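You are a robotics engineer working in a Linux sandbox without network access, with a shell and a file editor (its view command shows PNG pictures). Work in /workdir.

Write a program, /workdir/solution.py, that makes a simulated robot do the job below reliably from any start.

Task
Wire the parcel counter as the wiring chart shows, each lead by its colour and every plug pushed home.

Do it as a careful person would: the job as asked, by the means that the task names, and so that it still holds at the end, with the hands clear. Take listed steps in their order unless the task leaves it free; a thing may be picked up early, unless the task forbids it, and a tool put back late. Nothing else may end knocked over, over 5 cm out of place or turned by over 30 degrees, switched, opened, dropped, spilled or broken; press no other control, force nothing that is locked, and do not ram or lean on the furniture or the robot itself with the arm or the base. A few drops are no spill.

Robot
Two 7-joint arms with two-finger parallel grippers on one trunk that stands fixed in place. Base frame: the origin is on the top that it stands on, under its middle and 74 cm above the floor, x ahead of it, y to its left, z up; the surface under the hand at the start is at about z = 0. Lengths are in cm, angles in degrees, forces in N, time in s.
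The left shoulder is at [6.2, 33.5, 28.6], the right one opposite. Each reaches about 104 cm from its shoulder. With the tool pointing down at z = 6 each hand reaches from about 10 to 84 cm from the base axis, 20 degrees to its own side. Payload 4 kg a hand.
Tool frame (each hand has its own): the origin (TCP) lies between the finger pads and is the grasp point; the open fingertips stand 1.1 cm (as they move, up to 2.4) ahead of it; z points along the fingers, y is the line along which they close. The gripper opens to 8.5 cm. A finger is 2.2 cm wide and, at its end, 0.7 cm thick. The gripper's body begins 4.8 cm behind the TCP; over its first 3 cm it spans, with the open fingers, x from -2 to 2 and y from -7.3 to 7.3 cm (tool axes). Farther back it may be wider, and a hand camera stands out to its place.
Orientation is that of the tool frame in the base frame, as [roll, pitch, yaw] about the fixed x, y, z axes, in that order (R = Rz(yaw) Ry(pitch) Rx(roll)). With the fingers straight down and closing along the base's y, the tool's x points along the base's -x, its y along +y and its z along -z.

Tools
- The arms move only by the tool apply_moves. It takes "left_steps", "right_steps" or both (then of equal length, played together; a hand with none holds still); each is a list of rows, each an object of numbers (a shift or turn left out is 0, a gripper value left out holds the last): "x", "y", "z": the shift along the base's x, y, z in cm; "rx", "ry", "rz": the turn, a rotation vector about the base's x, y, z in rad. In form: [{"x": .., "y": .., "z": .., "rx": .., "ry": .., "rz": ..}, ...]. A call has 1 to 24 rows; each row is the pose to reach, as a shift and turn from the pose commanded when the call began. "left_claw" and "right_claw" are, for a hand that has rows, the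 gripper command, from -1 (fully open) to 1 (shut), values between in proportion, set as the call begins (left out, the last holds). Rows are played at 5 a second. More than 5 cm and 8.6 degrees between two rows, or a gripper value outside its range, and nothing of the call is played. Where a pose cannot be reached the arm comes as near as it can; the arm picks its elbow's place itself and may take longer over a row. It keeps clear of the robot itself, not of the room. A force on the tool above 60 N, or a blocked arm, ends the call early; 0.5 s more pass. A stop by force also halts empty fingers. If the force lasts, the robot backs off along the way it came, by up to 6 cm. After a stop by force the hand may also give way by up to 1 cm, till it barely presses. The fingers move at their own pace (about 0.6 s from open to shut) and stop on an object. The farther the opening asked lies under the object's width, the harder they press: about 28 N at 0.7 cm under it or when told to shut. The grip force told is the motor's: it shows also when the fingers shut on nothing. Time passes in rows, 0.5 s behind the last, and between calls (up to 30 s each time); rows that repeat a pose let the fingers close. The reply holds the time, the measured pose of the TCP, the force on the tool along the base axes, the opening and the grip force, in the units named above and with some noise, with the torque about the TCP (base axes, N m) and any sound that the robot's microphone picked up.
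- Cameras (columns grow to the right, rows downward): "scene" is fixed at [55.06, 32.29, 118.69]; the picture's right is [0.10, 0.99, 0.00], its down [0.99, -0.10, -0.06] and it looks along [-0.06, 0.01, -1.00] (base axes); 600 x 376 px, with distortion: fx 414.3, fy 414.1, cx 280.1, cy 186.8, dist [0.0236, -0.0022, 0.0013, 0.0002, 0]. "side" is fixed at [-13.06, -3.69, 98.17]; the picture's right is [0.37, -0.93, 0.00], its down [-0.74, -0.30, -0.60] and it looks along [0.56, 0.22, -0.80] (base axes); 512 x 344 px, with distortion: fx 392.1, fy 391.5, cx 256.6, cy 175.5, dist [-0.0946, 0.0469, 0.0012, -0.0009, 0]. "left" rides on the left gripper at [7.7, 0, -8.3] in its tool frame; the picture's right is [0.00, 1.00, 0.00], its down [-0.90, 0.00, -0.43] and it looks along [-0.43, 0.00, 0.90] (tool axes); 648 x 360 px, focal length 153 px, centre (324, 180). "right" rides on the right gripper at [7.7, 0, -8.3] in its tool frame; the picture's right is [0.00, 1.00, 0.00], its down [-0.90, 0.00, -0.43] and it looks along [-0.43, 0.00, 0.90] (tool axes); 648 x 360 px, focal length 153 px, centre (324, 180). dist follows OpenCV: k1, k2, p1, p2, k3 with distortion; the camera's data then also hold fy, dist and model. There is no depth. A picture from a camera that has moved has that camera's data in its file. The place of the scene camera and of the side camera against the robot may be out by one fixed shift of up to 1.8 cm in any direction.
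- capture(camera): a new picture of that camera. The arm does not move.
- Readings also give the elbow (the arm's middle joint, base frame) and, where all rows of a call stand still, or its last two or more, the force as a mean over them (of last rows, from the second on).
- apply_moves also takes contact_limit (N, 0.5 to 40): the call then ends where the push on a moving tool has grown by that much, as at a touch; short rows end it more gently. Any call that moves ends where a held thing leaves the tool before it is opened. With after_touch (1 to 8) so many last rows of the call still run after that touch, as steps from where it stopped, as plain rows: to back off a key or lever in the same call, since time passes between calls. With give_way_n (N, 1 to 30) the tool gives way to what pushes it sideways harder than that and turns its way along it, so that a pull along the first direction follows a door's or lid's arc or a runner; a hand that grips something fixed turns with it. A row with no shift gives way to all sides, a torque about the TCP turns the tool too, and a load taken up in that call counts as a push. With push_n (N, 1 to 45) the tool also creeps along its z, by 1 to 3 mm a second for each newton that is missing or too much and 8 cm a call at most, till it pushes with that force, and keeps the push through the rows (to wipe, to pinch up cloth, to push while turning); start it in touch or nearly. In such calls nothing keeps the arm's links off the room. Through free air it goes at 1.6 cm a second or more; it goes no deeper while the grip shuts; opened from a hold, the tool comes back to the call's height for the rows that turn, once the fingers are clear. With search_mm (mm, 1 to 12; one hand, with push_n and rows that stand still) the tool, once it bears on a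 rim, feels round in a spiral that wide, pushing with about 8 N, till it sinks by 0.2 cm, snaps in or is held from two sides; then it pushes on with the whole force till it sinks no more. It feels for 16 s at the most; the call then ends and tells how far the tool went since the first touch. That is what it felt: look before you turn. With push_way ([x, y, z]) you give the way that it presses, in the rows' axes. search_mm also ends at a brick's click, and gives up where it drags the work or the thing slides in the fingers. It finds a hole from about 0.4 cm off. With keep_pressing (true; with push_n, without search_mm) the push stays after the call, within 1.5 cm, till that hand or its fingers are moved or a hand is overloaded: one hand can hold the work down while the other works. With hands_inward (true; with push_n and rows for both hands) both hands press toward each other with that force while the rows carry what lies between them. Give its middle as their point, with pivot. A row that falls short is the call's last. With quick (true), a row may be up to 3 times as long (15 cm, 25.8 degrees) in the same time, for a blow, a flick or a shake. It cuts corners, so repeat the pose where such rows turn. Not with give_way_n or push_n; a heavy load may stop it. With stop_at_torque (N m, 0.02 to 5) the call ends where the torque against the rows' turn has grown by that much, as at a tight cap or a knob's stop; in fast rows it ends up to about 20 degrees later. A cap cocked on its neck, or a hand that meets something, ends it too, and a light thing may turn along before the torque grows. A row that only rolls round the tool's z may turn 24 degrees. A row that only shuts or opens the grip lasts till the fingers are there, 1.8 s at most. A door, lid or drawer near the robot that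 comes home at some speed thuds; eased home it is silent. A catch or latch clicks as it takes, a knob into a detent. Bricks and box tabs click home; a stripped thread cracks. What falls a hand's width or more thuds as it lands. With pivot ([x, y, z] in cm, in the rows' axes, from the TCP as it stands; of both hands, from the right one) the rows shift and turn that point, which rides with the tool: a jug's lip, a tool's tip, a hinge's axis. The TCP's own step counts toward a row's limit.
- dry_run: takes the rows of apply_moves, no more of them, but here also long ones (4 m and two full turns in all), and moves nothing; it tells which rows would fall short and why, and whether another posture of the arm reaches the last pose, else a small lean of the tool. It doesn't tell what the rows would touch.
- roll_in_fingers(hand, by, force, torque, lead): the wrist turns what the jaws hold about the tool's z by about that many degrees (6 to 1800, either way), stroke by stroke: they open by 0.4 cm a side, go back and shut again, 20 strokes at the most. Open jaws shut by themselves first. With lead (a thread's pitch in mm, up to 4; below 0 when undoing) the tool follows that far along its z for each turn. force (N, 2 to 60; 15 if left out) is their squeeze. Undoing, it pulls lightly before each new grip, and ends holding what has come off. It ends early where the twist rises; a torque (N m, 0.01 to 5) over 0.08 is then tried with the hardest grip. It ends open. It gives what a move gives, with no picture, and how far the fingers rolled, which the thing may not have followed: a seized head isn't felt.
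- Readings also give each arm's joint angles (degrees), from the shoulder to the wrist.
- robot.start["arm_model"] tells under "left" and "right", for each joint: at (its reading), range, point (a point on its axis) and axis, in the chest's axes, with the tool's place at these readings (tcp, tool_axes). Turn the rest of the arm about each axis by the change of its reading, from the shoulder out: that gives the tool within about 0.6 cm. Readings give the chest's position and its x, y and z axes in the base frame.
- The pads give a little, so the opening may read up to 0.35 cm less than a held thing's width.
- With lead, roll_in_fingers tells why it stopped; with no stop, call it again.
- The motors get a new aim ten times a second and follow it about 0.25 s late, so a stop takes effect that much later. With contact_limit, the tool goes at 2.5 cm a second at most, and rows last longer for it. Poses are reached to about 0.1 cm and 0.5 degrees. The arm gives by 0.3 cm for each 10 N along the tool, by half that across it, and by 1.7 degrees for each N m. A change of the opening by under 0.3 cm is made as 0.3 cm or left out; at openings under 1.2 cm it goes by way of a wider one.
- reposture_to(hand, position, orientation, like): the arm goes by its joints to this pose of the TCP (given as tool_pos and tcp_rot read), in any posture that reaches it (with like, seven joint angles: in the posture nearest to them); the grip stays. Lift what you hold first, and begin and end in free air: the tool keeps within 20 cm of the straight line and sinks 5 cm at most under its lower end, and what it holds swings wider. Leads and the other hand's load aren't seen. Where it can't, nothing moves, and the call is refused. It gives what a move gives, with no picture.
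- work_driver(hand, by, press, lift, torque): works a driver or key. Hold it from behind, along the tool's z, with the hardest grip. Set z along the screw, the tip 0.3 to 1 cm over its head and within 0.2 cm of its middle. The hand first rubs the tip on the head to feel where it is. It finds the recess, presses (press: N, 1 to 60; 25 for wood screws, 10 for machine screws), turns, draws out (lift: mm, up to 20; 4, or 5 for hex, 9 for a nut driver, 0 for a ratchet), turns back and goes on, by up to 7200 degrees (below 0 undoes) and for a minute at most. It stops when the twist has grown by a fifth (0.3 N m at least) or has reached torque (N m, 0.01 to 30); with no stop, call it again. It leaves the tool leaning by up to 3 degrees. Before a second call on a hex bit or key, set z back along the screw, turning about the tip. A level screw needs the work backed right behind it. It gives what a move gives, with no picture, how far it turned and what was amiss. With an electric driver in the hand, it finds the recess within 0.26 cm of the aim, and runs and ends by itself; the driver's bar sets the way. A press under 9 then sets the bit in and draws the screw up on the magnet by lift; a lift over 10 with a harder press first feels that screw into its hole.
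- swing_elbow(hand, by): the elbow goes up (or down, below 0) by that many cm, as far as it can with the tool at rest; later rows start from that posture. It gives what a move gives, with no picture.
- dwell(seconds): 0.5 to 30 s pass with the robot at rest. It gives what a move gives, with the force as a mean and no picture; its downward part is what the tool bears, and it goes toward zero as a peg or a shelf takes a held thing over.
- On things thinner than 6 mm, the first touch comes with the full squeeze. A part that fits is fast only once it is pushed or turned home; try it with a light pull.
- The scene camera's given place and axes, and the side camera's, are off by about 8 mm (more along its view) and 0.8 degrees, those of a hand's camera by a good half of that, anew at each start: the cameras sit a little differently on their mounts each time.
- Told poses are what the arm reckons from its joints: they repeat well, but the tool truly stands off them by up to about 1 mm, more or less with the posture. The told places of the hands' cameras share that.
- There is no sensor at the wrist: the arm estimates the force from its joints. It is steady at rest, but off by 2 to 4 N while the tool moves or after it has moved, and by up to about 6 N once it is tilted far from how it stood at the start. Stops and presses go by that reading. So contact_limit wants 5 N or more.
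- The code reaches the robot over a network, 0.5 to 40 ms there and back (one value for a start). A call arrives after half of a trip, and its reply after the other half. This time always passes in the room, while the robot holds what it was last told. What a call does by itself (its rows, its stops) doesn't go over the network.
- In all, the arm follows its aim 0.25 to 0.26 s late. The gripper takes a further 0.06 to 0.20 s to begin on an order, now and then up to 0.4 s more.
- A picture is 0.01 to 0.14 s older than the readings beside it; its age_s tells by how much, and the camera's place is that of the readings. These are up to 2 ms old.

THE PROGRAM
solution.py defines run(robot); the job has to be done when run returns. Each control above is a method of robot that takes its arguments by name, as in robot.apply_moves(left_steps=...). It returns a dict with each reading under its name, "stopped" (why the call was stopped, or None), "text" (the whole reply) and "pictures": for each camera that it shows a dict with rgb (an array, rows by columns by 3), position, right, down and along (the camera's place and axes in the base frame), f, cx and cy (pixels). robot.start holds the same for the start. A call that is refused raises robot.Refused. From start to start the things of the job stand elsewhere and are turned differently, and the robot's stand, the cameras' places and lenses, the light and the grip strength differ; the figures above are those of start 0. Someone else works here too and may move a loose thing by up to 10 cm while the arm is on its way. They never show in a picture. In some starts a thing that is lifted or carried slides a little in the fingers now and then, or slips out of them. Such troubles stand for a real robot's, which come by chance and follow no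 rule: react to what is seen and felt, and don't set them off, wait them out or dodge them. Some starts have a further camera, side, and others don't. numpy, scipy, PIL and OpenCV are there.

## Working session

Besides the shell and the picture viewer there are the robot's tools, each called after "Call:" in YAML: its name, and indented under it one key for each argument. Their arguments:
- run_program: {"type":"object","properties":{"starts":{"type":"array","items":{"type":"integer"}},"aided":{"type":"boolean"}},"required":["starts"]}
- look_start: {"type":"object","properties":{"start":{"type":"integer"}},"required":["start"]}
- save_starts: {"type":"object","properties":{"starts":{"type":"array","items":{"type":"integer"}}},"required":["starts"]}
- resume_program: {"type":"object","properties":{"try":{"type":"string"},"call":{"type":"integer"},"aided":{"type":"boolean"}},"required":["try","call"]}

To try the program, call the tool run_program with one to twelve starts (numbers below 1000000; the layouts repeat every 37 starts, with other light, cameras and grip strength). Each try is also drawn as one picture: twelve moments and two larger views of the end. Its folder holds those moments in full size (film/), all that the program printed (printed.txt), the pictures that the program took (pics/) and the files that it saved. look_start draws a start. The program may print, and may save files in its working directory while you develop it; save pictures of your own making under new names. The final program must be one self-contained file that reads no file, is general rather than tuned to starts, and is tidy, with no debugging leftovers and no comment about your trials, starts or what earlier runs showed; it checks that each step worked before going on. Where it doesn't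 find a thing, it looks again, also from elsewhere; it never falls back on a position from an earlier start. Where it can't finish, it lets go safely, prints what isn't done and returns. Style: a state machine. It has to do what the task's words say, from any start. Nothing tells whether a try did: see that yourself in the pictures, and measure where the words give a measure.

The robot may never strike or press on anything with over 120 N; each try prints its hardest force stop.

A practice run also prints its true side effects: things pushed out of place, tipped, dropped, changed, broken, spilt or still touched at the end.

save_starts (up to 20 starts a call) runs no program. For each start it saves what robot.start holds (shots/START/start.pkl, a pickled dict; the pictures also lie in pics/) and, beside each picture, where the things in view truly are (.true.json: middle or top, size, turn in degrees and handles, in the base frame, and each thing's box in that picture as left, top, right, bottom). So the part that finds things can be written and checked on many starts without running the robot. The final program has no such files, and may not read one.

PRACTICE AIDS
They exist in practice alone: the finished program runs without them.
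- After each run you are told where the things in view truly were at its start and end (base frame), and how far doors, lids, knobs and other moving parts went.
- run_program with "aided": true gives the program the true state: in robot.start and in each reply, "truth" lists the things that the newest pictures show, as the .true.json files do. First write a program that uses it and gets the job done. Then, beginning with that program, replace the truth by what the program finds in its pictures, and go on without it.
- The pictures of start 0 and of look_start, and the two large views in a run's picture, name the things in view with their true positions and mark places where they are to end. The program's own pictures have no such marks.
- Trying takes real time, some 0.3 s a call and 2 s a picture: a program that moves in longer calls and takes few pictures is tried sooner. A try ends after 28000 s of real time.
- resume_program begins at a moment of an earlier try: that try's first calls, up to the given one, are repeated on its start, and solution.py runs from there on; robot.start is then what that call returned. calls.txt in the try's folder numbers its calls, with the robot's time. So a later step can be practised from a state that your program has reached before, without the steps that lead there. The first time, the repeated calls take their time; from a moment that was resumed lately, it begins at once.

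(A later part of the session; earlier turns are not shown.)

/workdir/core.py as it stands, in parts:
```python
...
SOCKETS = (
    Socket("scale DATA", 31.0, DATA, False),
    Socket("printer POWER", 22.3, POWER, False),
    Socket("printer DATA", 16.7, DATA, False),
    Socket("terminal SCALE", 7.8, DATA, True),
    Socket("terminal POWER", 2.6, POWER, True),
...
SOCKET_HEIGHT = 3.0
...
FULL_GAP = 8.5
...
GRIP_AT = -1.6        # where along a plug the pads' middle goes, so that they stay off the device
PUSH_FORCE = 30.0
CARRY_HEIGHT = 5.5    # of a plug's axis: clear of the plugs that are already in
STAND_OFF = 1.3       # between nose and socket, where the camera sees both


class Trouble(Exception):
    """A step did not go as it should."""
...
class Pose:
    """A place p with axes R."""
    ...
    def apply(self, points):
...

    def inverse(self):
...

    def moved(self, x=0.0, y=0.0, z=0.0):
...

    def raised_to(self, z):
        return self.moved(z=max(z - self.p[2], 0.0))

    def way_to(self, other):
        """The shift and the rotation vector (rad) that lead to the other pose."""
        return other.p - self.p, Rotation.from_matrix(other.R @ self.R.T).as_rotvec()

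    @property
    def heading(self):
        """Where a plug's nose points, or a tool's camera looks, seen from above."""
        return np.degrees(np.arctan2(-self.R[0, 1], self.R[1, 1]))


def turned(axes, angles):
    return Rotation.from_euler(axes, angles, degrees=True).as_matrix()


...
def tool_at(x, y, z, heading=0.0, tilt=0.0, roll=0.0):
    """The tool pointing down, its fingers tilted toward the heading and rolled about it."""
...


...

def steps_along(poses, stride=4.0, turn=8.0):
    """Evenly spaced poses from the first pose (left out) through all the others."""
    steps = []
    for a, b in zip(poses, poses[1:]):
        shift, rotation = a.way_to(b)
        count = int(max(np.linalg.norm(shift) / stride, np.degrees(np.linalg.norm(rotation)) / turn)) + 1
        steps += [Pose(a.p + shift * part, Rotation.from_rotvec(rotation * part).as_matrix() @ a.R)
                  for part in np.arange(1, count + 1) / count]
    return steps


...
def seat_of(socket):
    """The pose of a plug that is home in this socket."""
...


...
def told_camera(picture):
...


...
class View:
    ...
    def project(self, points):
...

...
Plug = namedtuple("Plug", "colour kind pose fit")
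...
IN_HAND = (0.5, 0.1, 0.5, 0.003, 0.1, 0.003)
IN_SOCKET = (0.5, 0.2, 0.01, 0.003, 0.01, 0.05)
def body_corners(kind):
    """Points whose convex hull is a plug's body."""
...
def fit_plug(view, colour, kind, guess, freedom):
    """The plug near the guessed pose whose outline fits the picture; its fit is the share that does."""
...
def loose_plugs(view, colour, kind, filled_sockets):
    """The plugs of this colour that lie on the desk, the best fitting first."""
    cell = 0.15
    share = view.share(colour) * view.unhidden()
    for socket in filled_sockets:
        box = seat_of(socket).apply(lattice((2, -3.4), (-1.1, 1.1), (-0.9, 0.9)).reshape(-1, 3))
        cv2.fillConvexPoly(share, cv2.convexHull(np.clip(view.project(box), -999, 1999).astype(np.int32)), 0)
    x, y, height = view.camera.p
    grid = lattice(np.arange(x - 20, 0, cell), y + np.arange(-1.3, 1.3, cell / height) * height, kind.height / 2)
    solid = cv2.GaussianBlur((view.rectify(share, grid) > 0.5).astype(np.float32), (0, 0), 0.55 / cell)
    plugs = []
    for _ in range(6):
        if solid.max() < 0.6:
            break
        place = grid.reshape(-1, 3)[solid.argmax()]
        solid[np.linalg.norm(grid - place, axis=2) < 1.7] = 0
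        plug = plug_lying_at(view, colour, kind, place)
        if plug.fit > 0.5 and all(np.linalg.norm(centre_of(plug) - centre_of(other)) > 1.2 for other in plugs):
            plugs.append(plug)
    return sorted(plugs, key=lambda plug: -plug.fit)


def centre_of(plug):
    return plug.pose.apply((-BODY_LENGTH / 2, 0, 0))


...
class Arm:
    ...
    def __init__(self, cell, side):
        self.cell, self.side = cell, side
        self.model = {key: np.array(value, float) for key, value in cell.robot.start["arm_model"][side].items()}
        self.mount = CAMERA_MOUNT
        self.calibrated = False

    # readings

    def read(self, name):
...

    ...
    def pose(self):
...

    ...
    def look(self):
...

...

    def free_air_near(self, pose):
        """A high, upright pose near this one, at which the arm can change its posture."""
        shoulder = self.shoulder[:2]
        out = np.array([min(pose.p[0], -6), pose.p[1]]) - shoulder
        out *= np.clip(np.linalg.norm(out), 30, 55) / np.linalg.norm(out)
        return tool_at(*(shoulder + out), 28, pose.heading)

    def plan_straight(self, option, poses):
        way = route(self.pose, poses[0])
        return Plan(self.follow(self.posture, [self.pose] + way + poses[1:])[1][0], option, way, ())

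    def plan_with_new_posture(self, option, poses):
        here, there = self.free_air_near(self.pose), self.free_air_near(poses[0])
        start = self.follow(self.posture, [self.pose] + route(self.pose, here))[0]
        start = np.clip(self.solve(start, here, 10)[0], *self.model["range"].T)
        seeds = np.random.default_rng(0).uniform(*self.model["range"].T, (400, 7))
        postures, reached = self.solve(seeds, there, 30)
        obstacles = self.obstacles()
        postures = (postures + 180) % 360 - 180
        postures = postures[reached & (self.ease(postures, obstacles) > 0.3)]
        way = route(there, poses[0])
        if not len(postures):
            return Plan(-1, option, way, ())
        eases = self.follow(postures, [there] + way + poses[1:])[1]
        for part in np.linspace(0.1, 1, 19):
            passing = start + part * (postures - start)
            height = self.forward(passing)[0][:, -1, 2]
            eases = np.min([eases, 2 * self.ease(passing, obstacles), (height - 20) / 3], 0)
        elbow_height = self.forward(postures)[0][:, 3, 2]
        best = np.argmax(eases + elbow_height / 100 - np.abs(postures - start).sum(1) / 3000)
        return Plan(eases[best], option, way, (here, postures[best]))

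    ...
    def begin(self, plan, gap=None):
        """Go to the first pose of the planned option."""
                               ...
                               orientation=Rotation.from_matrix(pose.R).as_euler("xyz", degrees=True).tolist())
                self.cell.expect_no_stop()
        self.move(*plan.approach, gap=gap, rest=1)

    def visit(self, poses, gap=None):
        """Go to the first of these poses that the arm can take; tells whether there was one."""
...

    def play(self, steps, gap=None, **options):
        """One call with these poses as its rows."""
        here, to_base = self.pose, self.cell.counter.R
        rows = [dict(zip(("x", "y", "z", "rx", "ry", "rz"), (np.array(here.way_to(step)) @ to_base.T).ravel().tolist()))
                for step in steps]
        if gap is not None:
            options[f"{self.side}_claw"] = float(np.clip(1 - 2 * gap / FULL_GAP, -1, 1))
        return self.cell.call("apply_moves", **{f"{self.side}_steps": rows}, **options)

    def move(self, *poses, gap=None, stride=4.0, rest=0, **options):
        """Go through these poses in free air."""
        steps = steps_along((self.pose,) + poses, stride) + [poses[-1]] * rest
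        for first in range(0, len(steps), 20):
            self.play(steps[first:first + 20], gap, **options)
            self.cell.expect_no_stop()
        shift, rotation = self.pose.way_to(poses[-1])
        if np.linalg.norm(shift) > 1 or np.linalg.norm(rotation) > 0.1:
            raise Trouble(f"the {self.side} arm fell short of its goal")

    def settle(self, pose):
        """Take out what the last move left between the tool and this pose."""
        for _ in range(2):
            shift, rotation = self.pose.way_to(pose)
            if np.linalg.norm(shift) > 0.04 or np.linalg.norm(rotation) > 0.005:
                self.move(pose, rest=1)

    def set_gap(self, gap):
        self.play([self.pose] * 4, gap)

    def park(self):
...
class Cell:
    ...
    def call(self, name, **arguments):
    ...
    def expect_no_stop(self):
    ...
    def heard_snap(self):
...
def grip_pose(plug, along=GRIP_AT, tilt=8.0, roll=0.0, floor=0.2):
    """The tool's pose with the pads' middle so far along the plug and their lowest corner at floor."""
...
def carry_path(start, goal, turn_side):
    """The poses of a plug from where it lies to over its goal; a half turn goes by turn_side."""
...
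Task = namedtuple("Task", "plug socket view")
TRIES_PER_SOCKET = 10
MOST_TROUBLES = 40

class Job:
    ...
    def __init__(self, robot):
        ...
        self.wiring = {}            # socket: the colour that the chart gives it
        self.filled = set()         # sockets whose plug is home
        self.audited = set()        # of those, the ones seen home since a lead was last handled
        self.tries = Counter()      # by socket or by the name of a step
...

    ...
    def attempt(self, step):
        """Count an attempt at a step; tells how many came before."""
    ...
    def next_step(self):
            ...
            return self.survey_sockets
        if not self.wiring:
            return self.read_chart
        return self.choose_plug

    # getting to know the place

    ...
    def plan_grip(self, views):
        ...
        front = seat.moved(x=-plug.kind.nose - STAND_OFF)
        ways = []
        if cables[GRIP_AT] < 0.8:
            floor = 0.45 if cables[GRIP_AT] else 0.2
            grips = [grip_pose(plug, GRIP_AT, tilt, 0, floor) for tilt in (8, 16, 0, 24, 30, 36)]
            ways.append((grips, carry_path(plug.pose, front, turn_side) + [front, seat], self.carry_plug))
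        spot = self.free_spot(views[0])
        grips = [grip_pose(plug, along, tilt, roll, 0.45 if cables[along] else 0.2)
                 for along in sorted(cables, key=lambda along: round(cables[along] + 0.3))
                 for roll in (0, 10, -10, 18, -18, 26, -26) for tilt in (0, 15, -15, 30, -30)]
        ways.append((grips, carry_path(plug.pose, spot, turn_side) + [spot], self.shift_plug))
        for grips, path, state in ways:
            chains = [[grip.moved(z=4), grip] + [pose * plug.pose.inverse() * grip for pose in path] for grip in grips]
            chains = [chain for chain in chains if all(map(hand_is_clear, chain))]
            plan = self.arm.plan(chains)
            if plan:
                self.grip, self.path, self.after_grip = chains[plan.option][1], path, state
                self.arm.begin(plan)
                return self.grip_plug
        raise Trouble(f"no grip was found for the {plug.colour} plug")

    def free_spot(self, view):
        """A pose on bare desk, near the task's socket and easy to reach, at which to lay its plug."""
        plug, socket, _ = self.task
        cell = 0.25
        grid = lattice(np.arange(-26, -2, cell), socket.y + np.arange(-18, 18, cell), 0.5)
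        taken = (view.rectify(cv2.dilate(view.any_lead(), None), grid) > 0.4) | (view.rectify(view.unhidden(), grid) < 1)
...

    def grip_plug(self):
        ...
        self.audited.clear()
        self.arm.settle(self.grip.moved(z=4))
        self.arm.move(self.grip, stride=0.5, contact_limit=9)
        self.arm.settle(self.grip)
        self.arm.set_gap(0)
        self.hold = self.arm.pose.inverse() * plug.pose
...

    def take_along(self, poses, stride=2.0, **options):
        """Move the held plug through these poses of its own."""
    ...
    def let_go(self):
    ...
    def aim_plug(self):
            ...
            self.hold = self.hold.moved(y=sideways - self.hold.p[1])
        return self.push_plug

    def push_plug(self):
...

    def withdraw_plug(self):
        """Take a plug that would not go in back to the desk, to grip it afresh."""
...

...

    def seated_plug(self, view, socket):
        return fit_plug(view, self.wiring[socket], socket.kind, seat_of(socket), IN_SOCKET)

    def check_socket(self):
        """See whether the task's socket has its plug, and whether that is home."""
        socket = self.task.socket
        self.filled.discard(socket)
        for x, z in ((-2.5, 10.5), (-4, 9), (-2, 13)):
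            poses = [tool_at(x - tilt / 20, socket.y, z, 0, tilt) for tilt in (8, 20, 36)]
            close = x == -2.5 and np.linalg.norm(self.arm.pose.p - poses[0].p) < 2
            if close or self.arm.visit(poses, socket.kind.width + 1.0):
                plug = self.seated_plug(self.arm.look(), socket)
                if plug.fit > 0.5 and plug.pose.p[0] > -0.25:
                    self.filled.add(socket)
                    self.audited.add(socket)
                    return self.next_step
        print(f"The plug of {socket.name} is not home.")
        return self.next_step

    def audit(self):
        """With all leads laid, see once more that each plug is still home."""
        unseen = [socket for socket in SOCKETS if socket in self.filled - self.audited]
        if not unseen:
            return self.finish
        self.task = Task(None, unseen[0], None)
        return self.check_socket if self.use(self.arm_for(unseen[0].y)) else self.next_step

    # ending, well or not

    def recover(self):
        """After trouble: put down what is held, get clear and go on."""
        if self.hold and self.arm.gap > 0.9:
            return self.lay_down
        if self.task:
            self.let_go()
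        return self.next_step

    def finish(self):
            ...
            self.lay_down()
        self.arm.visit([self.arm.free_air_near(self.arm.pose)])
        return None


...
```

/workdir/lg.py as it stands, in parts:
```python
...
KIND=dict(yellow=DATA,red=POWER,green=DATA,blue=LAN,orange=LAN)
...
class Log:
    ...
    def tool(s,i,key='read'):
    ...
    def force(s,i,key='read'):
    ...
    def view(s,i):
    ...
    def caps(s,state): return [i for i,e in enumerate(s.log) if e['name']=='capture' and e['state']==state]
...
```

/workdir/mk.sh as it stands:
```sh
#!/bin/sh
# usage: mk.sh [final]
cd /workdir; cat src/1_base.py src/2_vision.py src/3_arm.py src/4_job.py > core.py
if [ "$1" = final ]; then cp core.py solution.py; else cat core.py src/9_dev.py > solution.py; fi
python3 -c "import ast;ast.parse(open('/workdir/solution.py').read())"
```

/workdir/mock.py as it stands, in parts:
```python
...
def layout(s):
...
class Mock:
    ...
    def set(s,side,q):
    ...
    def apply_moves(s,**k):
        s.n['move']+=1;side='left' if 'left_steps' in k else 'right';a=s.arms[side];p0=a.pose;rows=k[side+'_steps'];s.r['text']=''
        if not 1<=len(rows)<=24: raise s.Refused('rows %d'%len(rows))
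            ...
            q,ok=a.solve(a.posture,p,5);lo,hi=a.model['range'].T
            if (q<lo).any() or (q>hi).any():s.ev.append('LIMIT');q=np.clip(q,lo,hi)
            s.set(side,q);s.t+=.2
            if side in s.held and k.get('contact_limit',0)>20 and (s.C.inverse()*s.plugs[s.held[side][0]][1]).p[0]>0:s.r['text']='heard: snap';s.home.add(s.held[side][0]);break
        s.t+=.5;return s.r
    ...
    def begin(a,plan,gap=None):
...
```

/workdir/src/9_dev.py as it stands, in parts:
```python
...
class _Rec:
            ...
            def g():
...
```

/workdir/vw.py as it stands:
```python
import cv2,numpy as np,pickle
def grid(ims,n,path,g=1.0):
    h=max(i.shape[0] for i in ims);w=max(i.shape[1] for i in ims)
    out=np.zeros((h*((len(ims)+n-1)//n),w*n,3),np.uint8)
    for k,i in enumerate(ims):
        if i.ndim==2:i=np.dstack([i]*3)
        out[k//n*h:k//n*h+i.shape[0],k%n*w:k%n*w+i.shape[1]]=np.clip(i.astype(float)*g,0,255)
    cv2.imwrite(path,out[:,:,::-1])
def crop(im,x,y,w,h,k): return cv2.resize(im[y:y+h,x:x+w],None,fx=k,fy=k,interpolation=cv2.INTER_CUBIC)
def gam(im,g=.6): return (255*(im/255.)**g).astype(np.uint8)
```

```bash
cd /workdir && cat > t13.py <<'E'
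from lg import *
L=Log(sys.argv[1])
for e in L.log:
    a=e['args'];i=e['i']
    if e['state']=='push_plug' and (a.get('contact_limit',0)>15 or 'push_n' in a):
        j=e['job'];sd=j['side'];H=Pose(*j['hold']);S=seat_of(SOCKETS[j['socket']]).p
        print(i,j['socket'],'S' if 'push_n' in a else 'P',len(a[sd+'_steps']),'dt %.1f'%(e['read']['t']-e['before']['t']),'seat',round(j['seat'][1]-S[1],2),'pre',(L.tool(i,'before')*H).p-S,'end',(L.tool(i)*H).p-S,L.force(i).round(),e['read'][sd+'_finger_force'],(e['read']['stopped'] or '')[:18],[l for l in e['read']['text'].splitlines() if l.startswith('heard')],'next',(L.tool(i+1)*H).p-S,L.force(i+1).round())
E
python3 t13.py 007
```

```text
57 9 P 23 dt 5.2 seat -0.01 pre [-1.57  0.04 -0.08] end [-0.05 -0.07 -0.04] [-24.  -0.   7.] 27.1  ['heard: snap'] next [-0.07 -0.07 -0.04] [-1. -0. -1.]
95 7 P 23 dt 5.1 seat -0.0 pre [-1.59 -0.02 -0.02] end [ 0.11 -0.02  0.04] [-22.  -2.   7.] 28.0  ['heard: snap'] next [ 0.1  -0.02  0.04] [ 1. -2. -0.]
117 6 P 23 dt 5.1 seat 0.05 pre [-1.54  0.13  0.02] end [0.29 0.02 0.03] [-17.  -3.   7.] 28.4  ['heard: snap'] next [0.29 0.02 0.03] [-0. -1.  0.]
139 8 P 23 dt 5.1 seat -0.04 pre [-1.61 -0.08  0.04] end [ 0.21 -0.09  0.01] [-18.  -3.   5.] 27.5  ['heard: snap'] next [ 0.2  -0.08  0.01] [-1. -1. -1.]
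161 5 P 20 dt 4.5 seat 0.01 pre [-1.16  0.01  0.03] end [ 0.31  0.03 -0.  ] [-15.  -2.   4.] 28.5  ['heard: snap'] next [ 0.3   0.02 -0.  ] [-1. -0. -0.]
195 2 P 20 dt 4.6 seat -0.0 pre [-1.09 -0.01 -0.04] end [ 0.4   0.01 -0.02] [-13.  -3.   3.] 28.6  ['heard: snap'] next [ 0.38  0.01 -0.03] [-0. -0. -1.]
364 4 P 21 dt 4.7 seat 0.01 pre [-1.29 -0.02 -0.02] end [-0.17  0.03  0.14] [-23.  -4.  10.] 27.2  ['heard: snap'] next [-0.18  0.02  0.15] [-0. -0. -1.]
386 1 P 21 dt 4.7 seat -0.01 pre [-1.28 -0.03  0.04] end [ 0.09  0.   -0.07] [-16.  -5.   4.] 27.9  ['heard: snap'] next [ 0.09 -0.01 -0.07] [-0.  0. -1.]
435 0 P 20 dt 4.5 seat -0.04 pre [-1.22 -0.01 -0.  ] end [ 0.16 -0.03 -0.02] [-16.  -7.   4.] 27.8  ['heard: snap'] next [ 0.14 -0.04 -0.02] [-1. -0. -0.]
455 3 P 20 dt 4.5 seat 0.01 pre [-1.21  0.02 -0.01] end [0.07 0.   0.01] [-19.  -2.   6.] 28.3  ['heard: snap'] next [ 0.07 -0.    0.01] [ 0.  1. -0.]
```

```bash
cd /workdir && cat > t14.py <<'E'
from lg import *
L=Log(sys.argv[1])
def pitch(R):return np.degrees(np.arcsin(-R[2,0]))
for e in L.log:
    if e['name']!='capture' or e['state'] not in sys.argv[2:]:continue
    i=e['i'];j=e['job'];S=SOCKETS[j['socket']];col=WIRING[j['socket']];v=L.view(i)
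    if e['state']=='check_socket':g=seat_of(S);f=IN_SOCKET
    else:g=v.tool*Pose(*j['hold']);f=IN_HAND
    p=fit_plug(v,col,S.kind,g,f);t=min([t for t in v.truth if t.colour==col],key=lambda t:np.linalg.norm(t.pose.p-g.p),default=p)
    print(i,e['state'][:5],j['socket'],'fit %.2f'%p.fit,'seen-guess',(g.inverse()*p.pose).apply((-1.4,0,0))+(1.4,0,0),'pitch %.1f'%pitch(p.pose.R),'true-guess',(g.inverse()*t.pose).p,'h %.0f'%(g.inverse()*t.pose).heading,t.fit)
E
python3 t14.py 007 grip_plug aim_plug check_socket
```

```text
51 grip_ 9 fit 0.99 seen-guess [ 0.14 -0.01 -0.22] pitch -0.1 true-guess [-0.05 -0.08 -0.  ] h -0 90
53 aim_p 9 fit 0.99 seen-guess [ 0.1  -0.01 -0.16] pitch 2.7 true-guess [-0.06 -0.13 -0.05] h 0 90
89 grip_ 7 fit 1.00 seen-guess [0.16 0.01 0.04] pitch 3.3 true-guess [ 0.  -0.3 -0. ] h -1 90
91 aim_p 7 fit 0.99 seen-guess [ 0.15 -0.01  0.06] pitch 3.4 true-guess [-0.05 -0.1  -0.01] h -0 89
111 grip_ 6 fit 0.99 seen-guess [-0.12 -0.    0.15] pitch 4.0 true-guess [-0.25 -0.18 -0.  ] h 0 90
113 aim_p 6 fit 1.00 seen-guess [-0.13 -0.02  0.17] pitch 3.5 true-guess [-0.31 -0.2   0.03] h -0 90
121 check 6 fit 1.00 seen-guess [0.45 0.04 0.  ] pitch -0.1 true-guess [ 0.  -0.1 -0. ] h -0 90
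133 grip_ 8 fit 0.96 seen-guess [-0.01 -0.01  0.07] pitch 1.2 true-guess [-0.29 -0.15 -0.  ] h 0 90
135 aim_p 8 fit 0.97 seen-guess [ 0.03 -0.02 -0.01] pitch 1.9 true-guess [-0.35 -0.06 -0.04] h -0 90
143 check 8 fit 0.96 seen-guess [ 0.25 -0.05  0.  ] pitch 0.1 true-guess [-0.16 -0.11 -0.  ] h -0 90
157 grip_ 5 fit 0.99 seen-guess [-0.06 -0.    0.14] pitch 2.9 true-guess [-0.36 -0.17  0.  ] h -1 90
159 aim_p 5 fit 1.00 seen-guess [-0.06 -0.02  0.14] pitch 2.4 true-guess [-0.31 -0.16  0.01] h -0 90
165 check 5 fit 1.00 seen-guess [0.47 0.04 0.  ] pitch -0.1 true-guess [ 0.02 -0.13 -0.  ] h -0 89
189 grip_ 2 fit 0.99 seen-guess [-0.23 -0.   -0.05] pitch 2.0 true-guess [-0.23 -0.17  0.  ] h -1 90
191 aim_p 2 fit 1.00 seen-guess [-0.2  -0.01 -0.09] pitch 3.3 true-guess [-0.2  -0.13  0.02] h -1 90
198 check 2 fit 0.96 seen-guess [ 0.06 -0.01 -0.  ] pitch 0.2 true-guess [ 0.13 -0.06 -0.  ] h -0 90
253 grip_ 9 fit 0.33 seen-guess [-1.46 -0.1   1.76] pitch -3.9 true-guess [-2.08  0.03  2.12] h 3 94
273 grip_ 9 fit 0.43 seen-guess [-2.13 -0.06  2.25] pitch 5.6 true-guess [-2.11 -0.03  2.18] h 1 92
291 grip_ 7 fit 0.45 seen-guess [-0.51  0.18  1.51] pitch -8.6 true-guess [-2.04 -0.45  2.17] h -12 91
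311 grip_ 7 fit 0.98 seen-guess [-1.7   0.    1.98] pitch -0.9 true-guess [-1.99 -0.09  2.27] h -0 90
341 grip_ 4 fit 0.80 seen-guess [-0.03 -0.    0.15] pitch 4.0 true-guess [ 0.11 -0.14  0.05] h -1 90
358 grip_ 4 fit 0.99 seen-guess [ 0.2  -0.01 -0.27] pitch -1.6 true-guess [ 0.12 -0.13  0.05] h -0 90
360 aim_p 4 fit 1.00 seen-guess [-0.01  0.01 -0.02] pitch 0.2 true-guess [-0.03 -0.13 -0.02] h -0 90
380 grip_ 1 fit 1.00 seen-guess [-0.01 -0.01  0.05] pitch 1.9 true-guess [ 0.02 -0.18  0.05] h -0 90
382 aim_p 1 fit 1.00 seen-guess [ 0.1   0.01 -0.05] pitch -1.0 true-guess [ 0.17 -0.14  0.02] h -1 91
389 check 1 fit 1.00 seen-guess [ 0.06 -0.06  0.  ] pitch 0.1 true-guess [ 0.11 -0.14  0.1 ] h -0 88
429 grip_ 0 fit 0.97 seen-guess [ 0.12 -0.01 -0.16] pitch 2.3 true-guess [ 0.1 -0.1  0. ] h 0 90
431 aim_p 0 fit 0.99 seen-guess [ 0.11 -0.02 -0.15] pitch 2.5 true-guess [ 0.07 -0.11  0.  ] h -1 90
439 check 0 fit 0.93 seen-guess [ 0.11 -0.02 -0.  ] pitch 0.4 true-guess [ 0.21 -0.08 -0.  ] h -0 90
451 grip_ 3 fit 0.99 seen-guess [ 0.04 -0.02 -0.09] pitch 3.2 true-guess [ 0.06 -0.15  0.  ] h -1 90
453 aim_p 3 fit 1.00 seen-guess [ 0.07 -0.01 -0.1 ] pitch 2.5 true-guess [-0.   -0.16  0.02] h -0 90
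511 grip_ 3 fit 0.34 seen-guess [-0.43 -0.31  0.62] pitch -12.9 true-guess [-2.22 -0.02  2.4 ] h 3 89
517 check 0 fit 0.93 seen-guess [ 0.1  -0.03 -0.  ] pitch 0.4 true-guess [ 0.21 -0.08 -0.  ] h -0 90
519 check 1 fit 1.00 seen-guess [ 0.04 -0.03  0.  ] pitch 0.1 true-guess [ 0.11 -0.14  0.1 ] h -0 88
521 check 2 fit 0.99 seen-guess [ 0.07 -0.02 -0.  ] pitch 0.4 true-guess [ 0.13 -0.06 -0.  ] h -0 90
523 check 5 fit 1.00 seen-guess [ 0.11 -0.01  0.  ] pitch 0.1 true-guess [ 0.02 -0.13 -0.  ] h -0 90
525 check 6 fit 1.00 seen-guess [0.13 0.01 0.  ] pitch -0.0 true-guess [ 0.  -0.1 -0. ] h -0 90
530 check 8 fit 0.95 seen-guess [-0.03 -0.04 -0.  ] pitch 0.2 true-guess [-0.16 -0.11 -0.  ] h -0 90
```

```bash
cd /workdir && cat > t15.py <<'E'
from lg import *
L=Log('007');ims=[]
def draw(v,p,k=5,w=60):
    c=v.project(centre_of(p)).astype(int)-w//2;im=np.ascontiguousarray(gam(crop(v.rgb.astype(np.uint8),c[0],c[1],w,w,k),.8))
    h=cv2.convexHull(((v.project(p.pose.apply(body_corners(p.kind)))-c+.5)*k-.5).round().astype(np.int32));cv2.polylines(im,[h],True,(255,255,255),1);return im
if __name__=='__main__':
  for g in (51,89,111,133,157,189):
    i=max(k for k in L.caps('inspect_plug') if k<g);v=L.view(i);j=L.log[g]['job'];P=Pose(*j['plug']);col=WIRING[j['socket']]
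    t=min([t for t in v.truth if t.colour==col],key=lambda t:np.linalg.norm(t.pose.p-P.p))
    v2=L.view(g);t2=min([t for t in v2.truth if t.colour==col],key=lambda t:np.linalg.norm(t.pose.p-P.p))
    tc=Pose(*j['counter']).inverse()*told_camera(L.log[i]['reply']['pictures']['left'])
    print(i,(P.inverse()*t.pose).p,(P.inverse()*t2.pose).p,(v.tool.inverse()*tc).p,P.inverse().apply(v.camera.p),L.log[i]['read']['left_joint angles'])
    if g>100:ims.append(draw(v,Plug(col,KIND[col],P,1)))
  for i in (121,143,165,198,523,525):
    v=L.view(i);j=L.log[i]['job'];S=SOCKETS[j['socket']];p=fit_plug(v,WIRING[j['socket']],S.kind,seat_of(S),IN_SOCKET)
    tc=Pose(*j['counter']).inverse()*told_camera(L.log[i]['reply']['pictures']['left']);print(i,p.pose.p,(v.tool.inverse()*tc).p,v.camera.p,L.log[i]['read']['left_joint angles'])
    if i in(121,165,523,525):ims.append(draw(v,p))
  grid(ims,4,'v/a.png')
E
rm -f v/a.png; python3 t15.py
```

```text
36 [-0.05 -0.04  0.  ] [-0.05 -0.06  0.  ] [ 7.69 -0.03 -8.18] [-8.42  1.56 14.85] [32.4, 27.9, -21.6, 128.8, -7.5, 31.2, -150.6]
81 [ 0.07 -0.12 -0.  ] [ 0.01 -0.31 -0.  ] [ 7.7  -0.08 -8.17] [-8.53 -0.27 15.  ] [-8.4, 25.5, -27.9, 131.8, 25.5, 27.4, -146.6]
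103 [-0.19 -0.15 -0.  ] [-0.25 -0.21 -0.  ] [ 7.71 -0.05 -8.15] [-8.56 -0.05 15.  ] [-136.0, -38.7, -126.2, 118.3, -44.5, 45.8, -84.4]
125 [-0.29 -0.09 -0.  ] [-0.29 -0.09 -0.  ] [ 7.71 -0.09 -8.19] [-8.44 -0.13 15.06] [-94.6, -31.1, -130.5, 129.0, -41.0, 37.2, -108.7]
151 [-0.27 -0.13  0.  ] [-0.36 -0.18  0.  ] [ 7.74 -0.05 -8.17] [-8.41 -0.57 15.1 ] [-138.2, -47.5, -119.4, 107.6, -50.4, 56.9, -114.7]
177 [-0.24 -0.2   0.  ] [-0.23 -0.06  0.  ] [ 7.74 -0.05 -8.18] [-8.43  0.01 15.05] [-148.7, -46.9, -123.9, 104.2, -47.0, 55.6, -88.9]
121 [ 0.45 -7.77  3.01] [ 7.74 -0.04 -8.17] [-10.91  -8.15  17.18] [-133.7, -37.7, -126.7, 112.4, -49.9, 48.4, -100.3]
143 [  0.25 -23.76   3.  ] [ 7.73 -0.06 -8.16] [-10.95 -23.91  17.17] [-105.3, -34.2, -121.5, 122.2, -51.1, 42.3, -118.5]
165 [ 0.47 -2.56  3.01] [ 7.77 -0.03 -8.18] [-10.87  -2.93  17.13] [-139.9, -41.7, -124.7, 106.8, -51.8, 53.5, -94.8]
198 [ 0.06 16.68  2.99] [ 7.75 -0.06 -8.18] [-9.25 16.46 17.1 ] [-14.8, 47.7, -14.6, 74.6, 6.5, 54.0, -134.0]
523 [ 0.11 -2.61  3.  ] [ 7.74 -0.03 -8.16] [-10.96  -2.87  17.12] [0.5, 31.2, -9.2, 107.8, -0.1, 34.7, -143.3]
525 [ 0.13 -7.8   3.  ] [ 7.74 -0.03 -8.14] [-10.88  -8.04  17.24] [7.2, 28.5, -8.0, 113.0, -0.5, 32.1, -149.0]
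```

View /workdir/v/a.png

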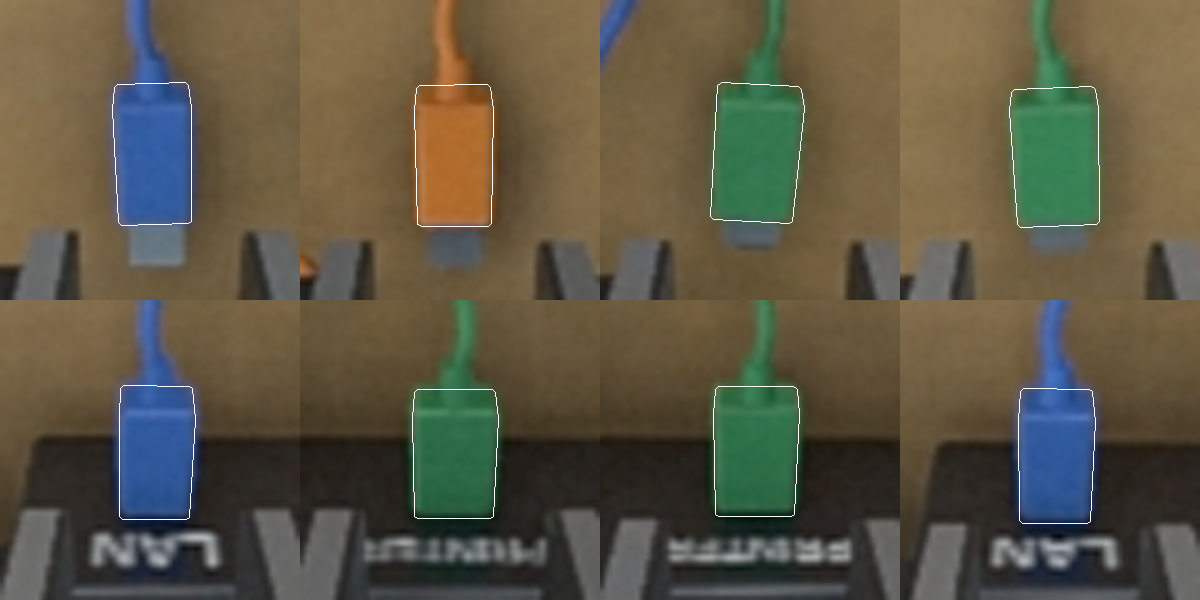

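```bash
cd /workdir && cat > ed.py <<'E'
def sub(f,a,b):
    f='/workdir/src/'+{1:'1_base',2:'2_vision',3:'3_arm',4:'4_job',9:'9_dev'}[f]+'.py';s=open(f).read()
    assert s.count(a)==1,(s.count(a),a);open(f,'w').write(s.replace(a,b))
def span(f,a,z,b):
    f='/workdir/src/'+{1:'1_base',2:'2_vision',3:'3_arm',4:'4_job',9:'9_dev'}[f]+'.py';s=open(f).read()
    assert s.count(a)==1,(s.count(a),a);i=s.index(a);j=s.index(z,i+1);open(f,'w').write(s[:i]+b+s[j:])
E
python3 - <<'E'
from ed import *
sub(3,'''        self.calibrated = False

    # readings''','''        self.calibrated = False
        self.aim = self.base_pose    # the pose last commanded, from which a call's rows count

    # readings''')
sub(3,'''    @property
    def pose(self):
        return self.cell.counter.inverse() * Pose(self.read("tool_pos"), turned("xyz", self.read("tcp_rot")))
''','''    @property
    def base_pose(self):
        return Pose(self.read("tool_pos"), turned("xyz", self.read("tcp_rot")))

    @property
    def pose(self):
        return self.cell.counter.inverse() * self.base_pose
''')
span(3,'    def free_air_near','    def plan_straight','''    def free_air_near(self, pose):
        """High poses near this one, at which the arm can change its posture; the upright one first."""
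        shoulder = self.shoulder[:2]
        out = np.array([min(pose.p[0], -6), pose.p[1]]) - shoulder
        out *= np.clip(np.linalg.norm(out), 30, 55) / np.linalg.norm(out)
        upright = tool_at(*(shoulder + out), 28, pose.heading)
        return [upright, Pose(upright.p, pose.R), pose.raised_to(28)]

''')
sub(3,'''        here, there = self.free_air_near(self.pose), self.free_air_near(poses[0])
''','''        here = max(self.free_air_near(self.pose), key=lambda pose: min(self.plan_straight(0, [pose]).ease, 0.2))
        there = self.free_air_near(poses[0])[0]
''')
sub(3,'''                self.cell.expect_no_stop()
        self.move(*plan.approach''','''                self.aim = self.base_pose if self.cell.readings["stopped"] else pose
                self.cell.expect_no_stop()
        self.move(*plan.approach''')
span(3,'    def play(self','    def set_gap','''    def play(self, steps, gap=None, **options):
        """One call with these poses as its rows."""
        steps = [self.cell.counter * step for step in steps]
        rows = [dict(zip(("x", "y", "z", "rx", "ry", "rz"), np.ravel(self.aim.way_to(step)).tolist()))
                for step in steps]
        if gap is not None:
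            options[f"{self.side}_claw"] = float(np.clip(1 - 2 * gap / FULL_GAP, -1, 1))
        reply = self.cell.call("apply_moves", **{f"{self.side}_steps": rows}, **options)
        self.aim = self.base_pose if reply["stopped"] or "search_mm" in options else steps[-1]

    def distance_to(self, pose):
        """How far the tool is from this pose; a degree counts as 0.15 cm."""
        shift, rotation = self.pose.way_to(pose)
        return max(np.linalg.norm(shift), 0.15 * np.degrees(np.linalg.norm(rotation)))

    def move(self, *poses, gap=None, stride=4.0, rest=0, **options):
        """Go through these poses in free air, and take out what is left to the last of them."""
        steps = steps_along((self.pose,) + poses, stride) + [poses[-1]] * rest
        for first in range(0, len(steps), 20):
            self.play(steps[first:first + 20], gap, **options)
            self.cell.expect_no_stop()
        if self.distance_to(poses[-1]) > 0.14:
            self.aim = self.base_pose
            if self.distance_to(poses[-1]) > 1.5:
                raise Trouble(f"the {self.side} arm fell short of its goal")
            self.play(steps_along([self.pose, poses[-1], poses[-1]]), **options)
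            self.cell.expect_no_stop()

''')
sub(1,'def steps_along(poses, stride=4.0, turn=8.0)','def steps_along(poses, stride=4.0, turn=7.0)')
sub(2,'''        if plug.fit > 0.5 and all(np.linalg.norm(centre_of(plug) - centre_of(other)) > 1.2 for other in plugs):
''','''        on_desk = plug.pose.apply((kind.nose, 0, 0))[0] < 0.6
        new = all(np.linalg.norm(centre_of(plug) - centre_of(other)) > 1.2 for other in plugs)
        if plug.fit > 0.5 and on_desk and new:
''')
sub(4,'''        self.filled = set()         # sockets whose plug is home
''','''        self.pushed = set()         # sockets into which a plug has been pushed all the way
        self.filled = set()         # of those, the ones whose plug was then seen home
''')
sub(4,'''        self.arm.settle(self.grip.moved(z=4))
        self.arm.move(self.grip, stride=0.5, contact_limit=9)
        self.arm.settle(self.grip)
''','''        self.arm.move(self.grip, stride=0.5, contact_limit=9)
''')
span(4,'        return self.push_plug\n','    def withdraw_plug','''        self.take_along([self.seat.moved(x=-plug.kind.nose - 0.5)], 0.4)
        return self.push_plug

    def push_plug(self):
        """Push straight in, harder each time; if that has failed, let the tool feel for the socket."""
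        home = self.seat * self.hold.inverse()
        if self.attempt("push") == 0:
            aims = [self.arm.pose] + [home.moved(x=depth) for depth in (0.7, 1.3, 1.9)]
            for start, end in zip(aims, aims[1:]):
                force_left = PUSH_FORCE - ARM_STIFFNESS * (start.p[0] - self.arm.pose.p[0])
                if force_left < 5:
                    break
                self.arm.play(steps_along([start, end], 0.2), contact_limit=force_left)
                if self.cell.heard_snap() or self.cell.readings["stopped"] or self.arm.gap < 0.9:
                    break
        else:
            self.arm.play([self.arm.pose] * 4, push_n=PUSH_FORCE, search_mm=4,
                          push_way=self.cell.counter.R[:, 0].tolist())
        if self.cell.heard_snap():
            self.pushed.add(self.task.socket)
            return self.release_plug
        print(f"No snap at {self.task.socket.name}.")
        return self.draw_back

    def draw_back(self):
        """Draw a plug that did not snap back to try again, unless it holds against a light pull."""
        plug, socket, _ = self.task
        front = self.seat.moved(x=-plug.kind.nose - STAND_OFF) * self.hold.inverse()
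        self.arm.play([self.arm.pose] * 2)
        self.arm.play(steps_along([self.arm.pose, front], 0.25), contact_limit=8)
        if self.cell.readings["stopped"] and (self.arm.pose * self.hold).p[0] > -HOME_WITHIN:
            self.pushed.add(socket)
        if self.cell.readings["stopped"] or self.arm.gap < 0.9:
            return self.release_plug
        return self.aim_plug if self.tries["push"] < 2 else self.withdraw_plug

''')
span(4,'    def seated_plug','    def audit','''    def check_socket(self):
        """See whether the task's socket has its plug, and whether that is home."""
        socket = self.task.socket
        self.filled.discard(socket)
        seen = None
        for x, z in ((-1.5, 10.5), (-4, 9)):
            poses = [tool_at(x - tilt / 20, socket.y, z, 0, tilt) for tilt in (8, 0, 20, 36)]
            if np.linalg.norm(self.arm.pose.p - poses[0].p) < 2 or self.arm.visit(poses, socket.kind.width + 1.0):
                view = self.arm.look()
                plug = plug_in_socket(view, self.wiring[socket], socket)
                seen = Task(plug, socket, view) if plug else seen
                if plug and socket in self.pushed and plug.pose.p[0] > -HOME_WITHIN:
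                    self.filled.add(socket)
                    self.audited.add(socket)
                    return self.next_step
        print(f"The plug of {socket.name} is not home.")
        self.pushed.discard(socket)
        self.task = seen
        return self.regrip_in_socket if seen and self.attempt(socket) < TRIES_PER_SOCKET else self.next_step

    def regrip_in_socket(self):
        """Go to take hold of a plug that hangs in its socket, to push it home."""
        plug, socket, _ = self.task
        self.seat, self.tries["push"] = seat_of(socket), 0
        grips = [grip_pose(plug, GRIP_AT, tilt, 0, SOCKET_HEIGHT - 0.8) for tilt in GRIP_TILTS]
        if not self.go_to_grip(grips, [self.seat], self.push_plug):
            raise Trouble(f"no grip was found for the plug in {socket.name}")
        return self.grip_plug

''')
span(4,'        ways = []\n','    def free_spot','''        if cables[GRIP_AT] < 0.8:
            grips = [grip_pose(plug, GRIP_AT, tilt, 0, 0.45 if cables[GRIP_AT] else 0.2) for tilt in GRIP_TILTS]
            if self.go_to_grip(grips, carry_path(plug.pose, front, turn_side) + [front, seat], self.carry_plug):
                return self.grip_plug
        spot = self.free_spot(views[0])
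        grips = [grip_pose(plug, along, tilt, roll, 0.45 if cables[along] else 0.2)
                 for along in sorted(cables, key=lambda along: round(cables[along] + 0.3))
                 for roll in (0, 10, -10, 18, -18, 26, -26) for tilt in (0, 15, -15, 30, -30)]
        if not self.go_to_grip(grips, carry_path(plug.pose, spot, turn_side) + [spot], self.shift_plug):
            raise Trouble(f"no grip was found for the {plug.colour} plug")
        return self.grip_plug

    def go_to_grip(self, grips, path, then):
        """Go over the first of these grips with which the plug can follow the path; tells if there is one."""
        plug = self.task.plug
        chains = [[grip.moved(z=4), grip] + [pose * plug.pose.inverse() * grip for pose in path] for grip in grips]
        chains = [chain for chain in chains if all(map(hand_is_clear, chain))]
        plan = self.arm.plan(chains)
        if plan:
            self.grip, self.path, self.after_grip = chains[plan.option][1], path, then
            self.arm.begin(plan)
        return bool(plan)

''')
sub(4,'''        if self.task:
            self.let_go()
        return self.next_step
''','''        if self.task:
            self.let_go()
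        return self.next_step
''')
sub(4,'''        if not self.wiring:
            return self.read_chart
''','''        if not self.wiring:
            return self.read_chart
        if self.task and self.task.socket in self.pushed - self.filled:
            return self.check_socket
''')
sub(4,"self.arm.visit([self.arm.free_air_near(self.arm.pose)])","self.arm.visit(self.arm.free_air_near(self.arm.pose))")
sub(4,'''TRIES_PER_SOCKET = 10
''','''GRIP_TILTS = (8, 16, 0, 24, 30, 36)
TRIES_PER_SOCKET = 10
''')
sub(1,'''PUSH_FORCE = 30.0
''','''PUSH_FORCE = 30.0
ARM_STIFFNESS = 18.0  # N for each cm that the tool lags behind its aim in a level push
HOME_WITHIN = 0.45    # how far out of its socket a plug that is home may seem to be
''')
sub(2,'''def centre_of(plug):''','''def plug_in_socket(view, colour, socket):
    """The plug that is wholly or partly in this socket, or None."""
    guesses = [seat_of(socket).moved(x=-out) for out in (0, socket.kind.nose - 0.2)]
    plug = max((fit_plug(view, colour, socket.kind, guess, IN_SOCKET) for guess in guesses), key=lambda one: one.fit)
    return plug if plug.fit > 0.5 and -socket.kind.nose - 0.7 < plug.pose.p[0] < 0.8 else None


def centre_of(plug):''')
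E
./mk.sh; sed -i "s/k.get('contact_limit',0)>20/k.get('contact_limit',0)>20/; s/s.home.add(s.held\[side\]\[0\]);break/s.home.add(s.held[side][0]);s.r['stopped']='x';break/; s/rows=k\[side+'_steps'\];s.r\['text'\]=''/rows=k[side+'_steps'];s.r['text']='';s.r['stopped']=None/" mock.py; (python3 mock.py $(seq 0 18) > m1.txt & python3 mock.py $(seq 19 36) > m2.txt; wait); cat m1.txt m2.txt | python3 -c "
import sys,re
for l in sys.stdin:
    h,_,r=l.strip().partition(' cpu');ev=r.split(' | ')
    print(h,ev[0][:3],'reposts',r.count('*'),' | '.join(e for e in ev[1:] if not re.search(r'o\d+ e(1.00|0.[5-9])',e) and e not in('synth','Every plug is home.','sv6'))[:260])"
```

```text
0 [54. 25.] -46 {'move': 132, 'pic': 75, 'rep': 17} t262 7 s reposts 6 LIMIT | LIMIT | LIMIT | finish: the left arm fell short of its goal
1 [57. 30.] -44 {'move': 131, 'pic': 75, 'rep': 10} t243 6 s reposts 3 
2 [57. 29.] -44 {'move': 143, 'pic': 78, 'rep': 19} t281 8 s reposts 6 
3 [58. 29.] -44 {'move': 129, 'pic': 74, 'rep': 10} t241 5 s reposts 3 L:go_to_9 o2 e0.40*
4 [56. 29.] -46 {'move': 131, 'pic': 75, 'rep': 18} t259 5 s reposts 3 LIMIT | LIMIT | LIMIT
5 [ 41. -19.] 0 {'move': 158, 'rep': 59, 'pic': 85} t393 10  reposts 14 LIMIT | LIMIT | LIMIT | LIMIT | LIMIT | LIMIT | LIMIT | R:go_to_6 o2 e0.41* | LIMIT | LIMIT | LIMIT | LIMIT | LIMIT
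6 [55. 24.] -44 {'move': 139, 'pic': 77, 'rep': 25} t288 8 s reposts 8 LIMIT | LIMIT | LIMIT | inspect_plug: the left arm fell short of its goal | LIMIT | LIMIT | LIMIT | LIMIT | LIMIT | LIMIT | LIMIT
7 [57. 29.] -44 {'move': 133, 'pic': 75, 'rep': 15} t256 6 s reposts 5 
8 [54. 24.] -44 {'move': 131, 'pic': 75, 'rep': 7} t242 5 s reposts 3 L:go_to_8 o2 e0.29
9 [57. 27.] -44 {'move': 129, 'pic': 75, 'rep': 8} t235 5 s reposts 2 
10 [51. 22.] -44 {'move': 143, 'pic': 77, 'rep': 33} t302 7 L reposts 9 LIMIT | LIMIT | LIMIT | LIMIT | inspect_plug: the left arm fell short of its goal | LIMIT | LIMIT | LIMIT | LIMIT | LIMIT | LIMIT | LIMIT | LIMIT | LIMIT | LIMIT | LIMIT | LIMIT | LIMIT | LIMIT | LIMIT | LIMIT | LIMIT
11 [57. 29.] -44 {'move': 132, 'pic': 75, 'rep': 20} t263 5 s reposts 5 
12 [57. 29.] -44 {'move': 131, 'pic': 75, 'rep': 8} t235 6 s reposts 4 
13 [54. 26.] -44 {'move': 136, 'pic': 75, 'rep': 27} t286 6 L reposts 7 LIMIT | LIMIT | LIMIT | LIMIT | LIMIT | LIMIT | LIMIT | LIMIT | LIMIT
14 [50. 23.] -44 {'move': 153, 'pic': 81, 'rep': 13} t287 4 s reposts 4 LIMIT | LIMIT | LIMIT | LIMIT | LIMIT | LIMIT | LIMIT | LIMIT
15 [41.  1.] 0 {'move': 242, 'pic': 112, 'rep': 2} t407 9 s reposts 2 Not done, no plug is home in: scale DATA
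16 [57. 29.] -44 {'move': 135, 'pic': 75, 'rep': 37} t302 8 L reposts 8 
17 [54. 26.] -44 {'move': 134, 'rep': 18, 'pic': 75} t265 6 L reposts 5 LIMIT | LIMIT | LIMIT
18 [43. 14.] -44 {'move': 131, 'pic': 75, 'rep': 13} t248 6 L reposts 3 LIMIT | LIMIT | LIMIT | L:finish9 o1 e0.44
19 [58. 29.] -44 {'move': 140, 'pic': 77, 'rep': 15} t273 6 s reposts 4 LIMIT | LIMIT
20 [60. 32.] -44 {'move': 132, 'pic': 74, 'rep': 16} t258 8 s reposts 5 LIMIT | LIMIT | LIMIT | LIMIT | LIMIT | LIMIT | L:go_to_0 o3 e0.09
21 [51. 21.] -44 {'move': 133, 'pic': 75, 'rep': 16} t258 6 L reposts 6 
22 [53. 25.] -44 {'move': 130, 'pic': 75, 'rep': 8} t237 5 L reposts 2 LIMIT | LIMIT | LIMIT | LIMIT
23 [60. 32.] -44 {'move': 153, 'pic': 91, 'rep': 32} t336 8 s reposts 7 The yellow plug is no longer where it was seen. | LIMIT | LIMIT | LIMIT | LIMIT | LIMIT | LIMIT | The yellow plug is no longer where it was seen. | The yellow plug is no longer where it was seen. | The yellow plug is no longer where it was seen. | The yellow p
24 [54. 26.] -44 {'move': 130, 'pic': 75, 'rep': 9} t237 6 L reposts 3 LIMIT
25 [57. 29.] -44 {'move': 130, 'pic': 75, 'rep': 18} t258 6 s reposts 3 
26 [58. 28.] -44 {'move': 131, 'pic': 75, 'rep': 7} t236 5 s reposts 4 
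27 [57. 28.] -42 {'move': 130, 'rep': 8, 'pic': 75} t236 5 L reposts 2 LIMIT | LIMIT | LIMIT | LIMIT
28 [56. 29.] -44 {'move': 133, 'pic': 75, 'rep': 21} t265 7 s reposts 5 LIMIT | LIMIT | LIMIT | LIMIT
29 [58. 29.] -44 {'move': 139, 'pic': 77, 'rep': 7} t250 6 s reposts 3 LIMIT | LIMIT | LIMIT | LIMIT | shift_plug: the left arm fell short of its goal | LIMIT | LIMIT | LIMIT | LIMIT | LIMIT | LIMIT | LIMIT | LIMIT
30 [58. 28.] -44 {'move': 131, 'pic': 75, 'rep': 14} t250 6 L reposts 4 L:go_to_9 o2 e0.16* | L:go_to_8 o2 e0.40
31 [59. 29.] -44 {'move': 129, 'pic': 74, 'rep': 18} t254 4 s reposts 3 
32 [57. 29.] -44 {'move': 152, 'rep': 20, 'pic': 80} t298 7 L reposts 8 LIMIT | LIMIT | LIMIT | inspect_plug: the left arm fell short of its goal | LIMIT | LIMIT | LIMIT | LIMIT | LIMIT | LIMIT | LIMIT | LIMIT | LIMIT | LIMIT | LIMIT | LIMIT | LIMIT
33 [58. 29.] -46 {'move': 143, 'pic': 77, 'rep': 19} t281 7 s reposts 7 
34 [41.  1.] 0 {'move': 255, 'pic': 115, 'rep': 4} t439 11  reposts 3 LIMIT | LIMIT | LIMIT | LIMIT | LIMIT | LIMIT | LIMIT | R:go_to_8 o2 e0.27* | L:go_to_1 o0 e0.06* | Not done, no plug is home in: scale DATA
35 [58. 28.] -44 {'move': 160, 'rep': 9, 'pic': 83} t284 8 L reposts 6 LIMIT | LIMIT | LIMIT | inspect_plug: the left arm fell short of its goal | LIMIT | LIMIT | LIMIT | LIMIT | LIMIT | LIMIT | LIMIT | LIMIT | LIMIT | LIMIT | LIMIT | LIMIT | LIMIT | LIMIT | LIMIT | inspect_plug: the left arm fell short of its goal | LIMIT | LIMI
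36 [41.  1.] 0 {'move': 236, 'pic': 109, 'rep': 21} t436 12  reposts 5 LIMIT | LIMIT | LIMIT | LIMIT | R:go_to_8 o2 e0.42 | Not done, no plug is home in: scale DATA
```

```bash
cd /workdir && python3 - <<'E'
s=open('mock.py').read()
s=s.replace("s.ev.append('LIMIT');","w='LIM%s@'%(np.flatnonzero((q<lo)|(q>hi))+1)+'>'.join('%s'%f.name[:7] for f in traceback.extract_stack()[3:-2]);s.ev+=[w]*(s.ev[-1:]!=[w]);")
open('mock.py','w').write(s)
E
cat > mf.py <<'E'
import sys,re
for l in sys.stdin:
    h,_,r=l.strip().partition(' cpu');ev=r.partition(' ')[2].split(' | ')
    o=' | '.join(dict.fromkeys(e for e in ev if not re.search(r'o\d+ e(1.00|0.[3-9])',e) and e not in('synth','Every plug is home.','sv6')))[:400]
    if o or r.count('*')>7:print(h.split()[0],'rep',r.count('*'),o)
E
(python3 mock.py 0 4 6 15 20 > m1.txt & python3 mock.py 10 29 35 36 > m2.txt; wait); cat m1.txt m2.txt | python3 mf.py; python3 - <<'E'
from mock import *
for s in (15,34,36,5,23):
    d,C,P=layout(s);print(s,[(c[0],(C.inverse()*p).p[:2].round(),round((C.inverse()*p).heading)) for c,p in P if c in('yellow','orange')],C.inverse().apply(Mock(s).arms['left'].shoulder))
E
```

```text
0 rep 6 LIM[7]@finish>visit>begin>begin>move>play | finish: the left arm fell short of its goal
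4 rep 3 LIM[7]@finish>visit>begin>begin>move>play
6 rep 8 LIM[7]@inspect>plan_gr>go_to_g>begin>begin>move>play | inspect_plug: the left arm fell short of its goal | LIM[7]@recover>let_go>set_gap>play | LIM[7]@recover>let_go>move>play
15 rep 2 Not done, no plug is home in: scale DATA
20 rep 5 sv5 | LIM[7]@inspect>plan_gr>go_to_g>begin>begin>move>play | L:go_to_0 o3 e0.09
10 rep 9 LIM[7]@inspect>plan_gr>go_to_g>begin>begin>move>play | inspect_plug: the left arm fell short of its goal | LIM[7]@recover>let_go>set_gap>play | LIM[7]@recover>let_go>move>play | LIM[7]@finish>visit>begin>begin>move>play
29 rep 3 sv5 | LIM[7]@shift_p>take_al>move>play | shift_plug: the left arm fell short of its goal | LIM[7]@lay_dow>play
35 rep 6 LIM[7]@inspect>plan_gr>go_to_g>begin>begin>move>play | inspect_plug: the left arm fell short of its goal | LIM[7]@recover>let_go>set_gap>play | LIM[7]@recover>let_go>move>play | choose_plug: apply_moves was refused: long row
36 rep 5 LIM[7]@choose_>visit>begin>begin>move>play | Not done, no plug is home in: scale DATA
15 [('y', array([-10.,  32.]), -19), ('y', array([-12.,  27.]), -19), ('o', array([ -3., -34.]), -34), ('o', array([ -6., -38.]), -34)] [-34.89  32.52  28.57]
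34 [('y', array([-10.,  38.]), 1), ('y', array([-9., 33.]), 1), ('o', array([-11., -25.]), -10), ('o', array([-12., -30.]), -11)] [-35.03  32.55  28.58]
36 [('y', array([-7., 36.]), 37), ('y', array([-3., 31.]), 34), ('o', array([ -9., -29.]), 24), ('o', array([ -7., -34.]), 24)] [-34.75  32.47  28.59]
5 [('y', array([-6., 40.]), -19), ('y', array([-8., 35.]), -19), ('o', array([ -9., -24.]), 29), ('o', array([ -6., -29.]), 26)] [-34.69  52.45  28.58]
23 [('y', array([-1., 40.]), -25), ('y', array([-4., 35.]), -25), ('o', array([-10., -29.]), 32), ('o', array([ -7., -33.]), 32)] [-40.01 -36.72  28.57]
```

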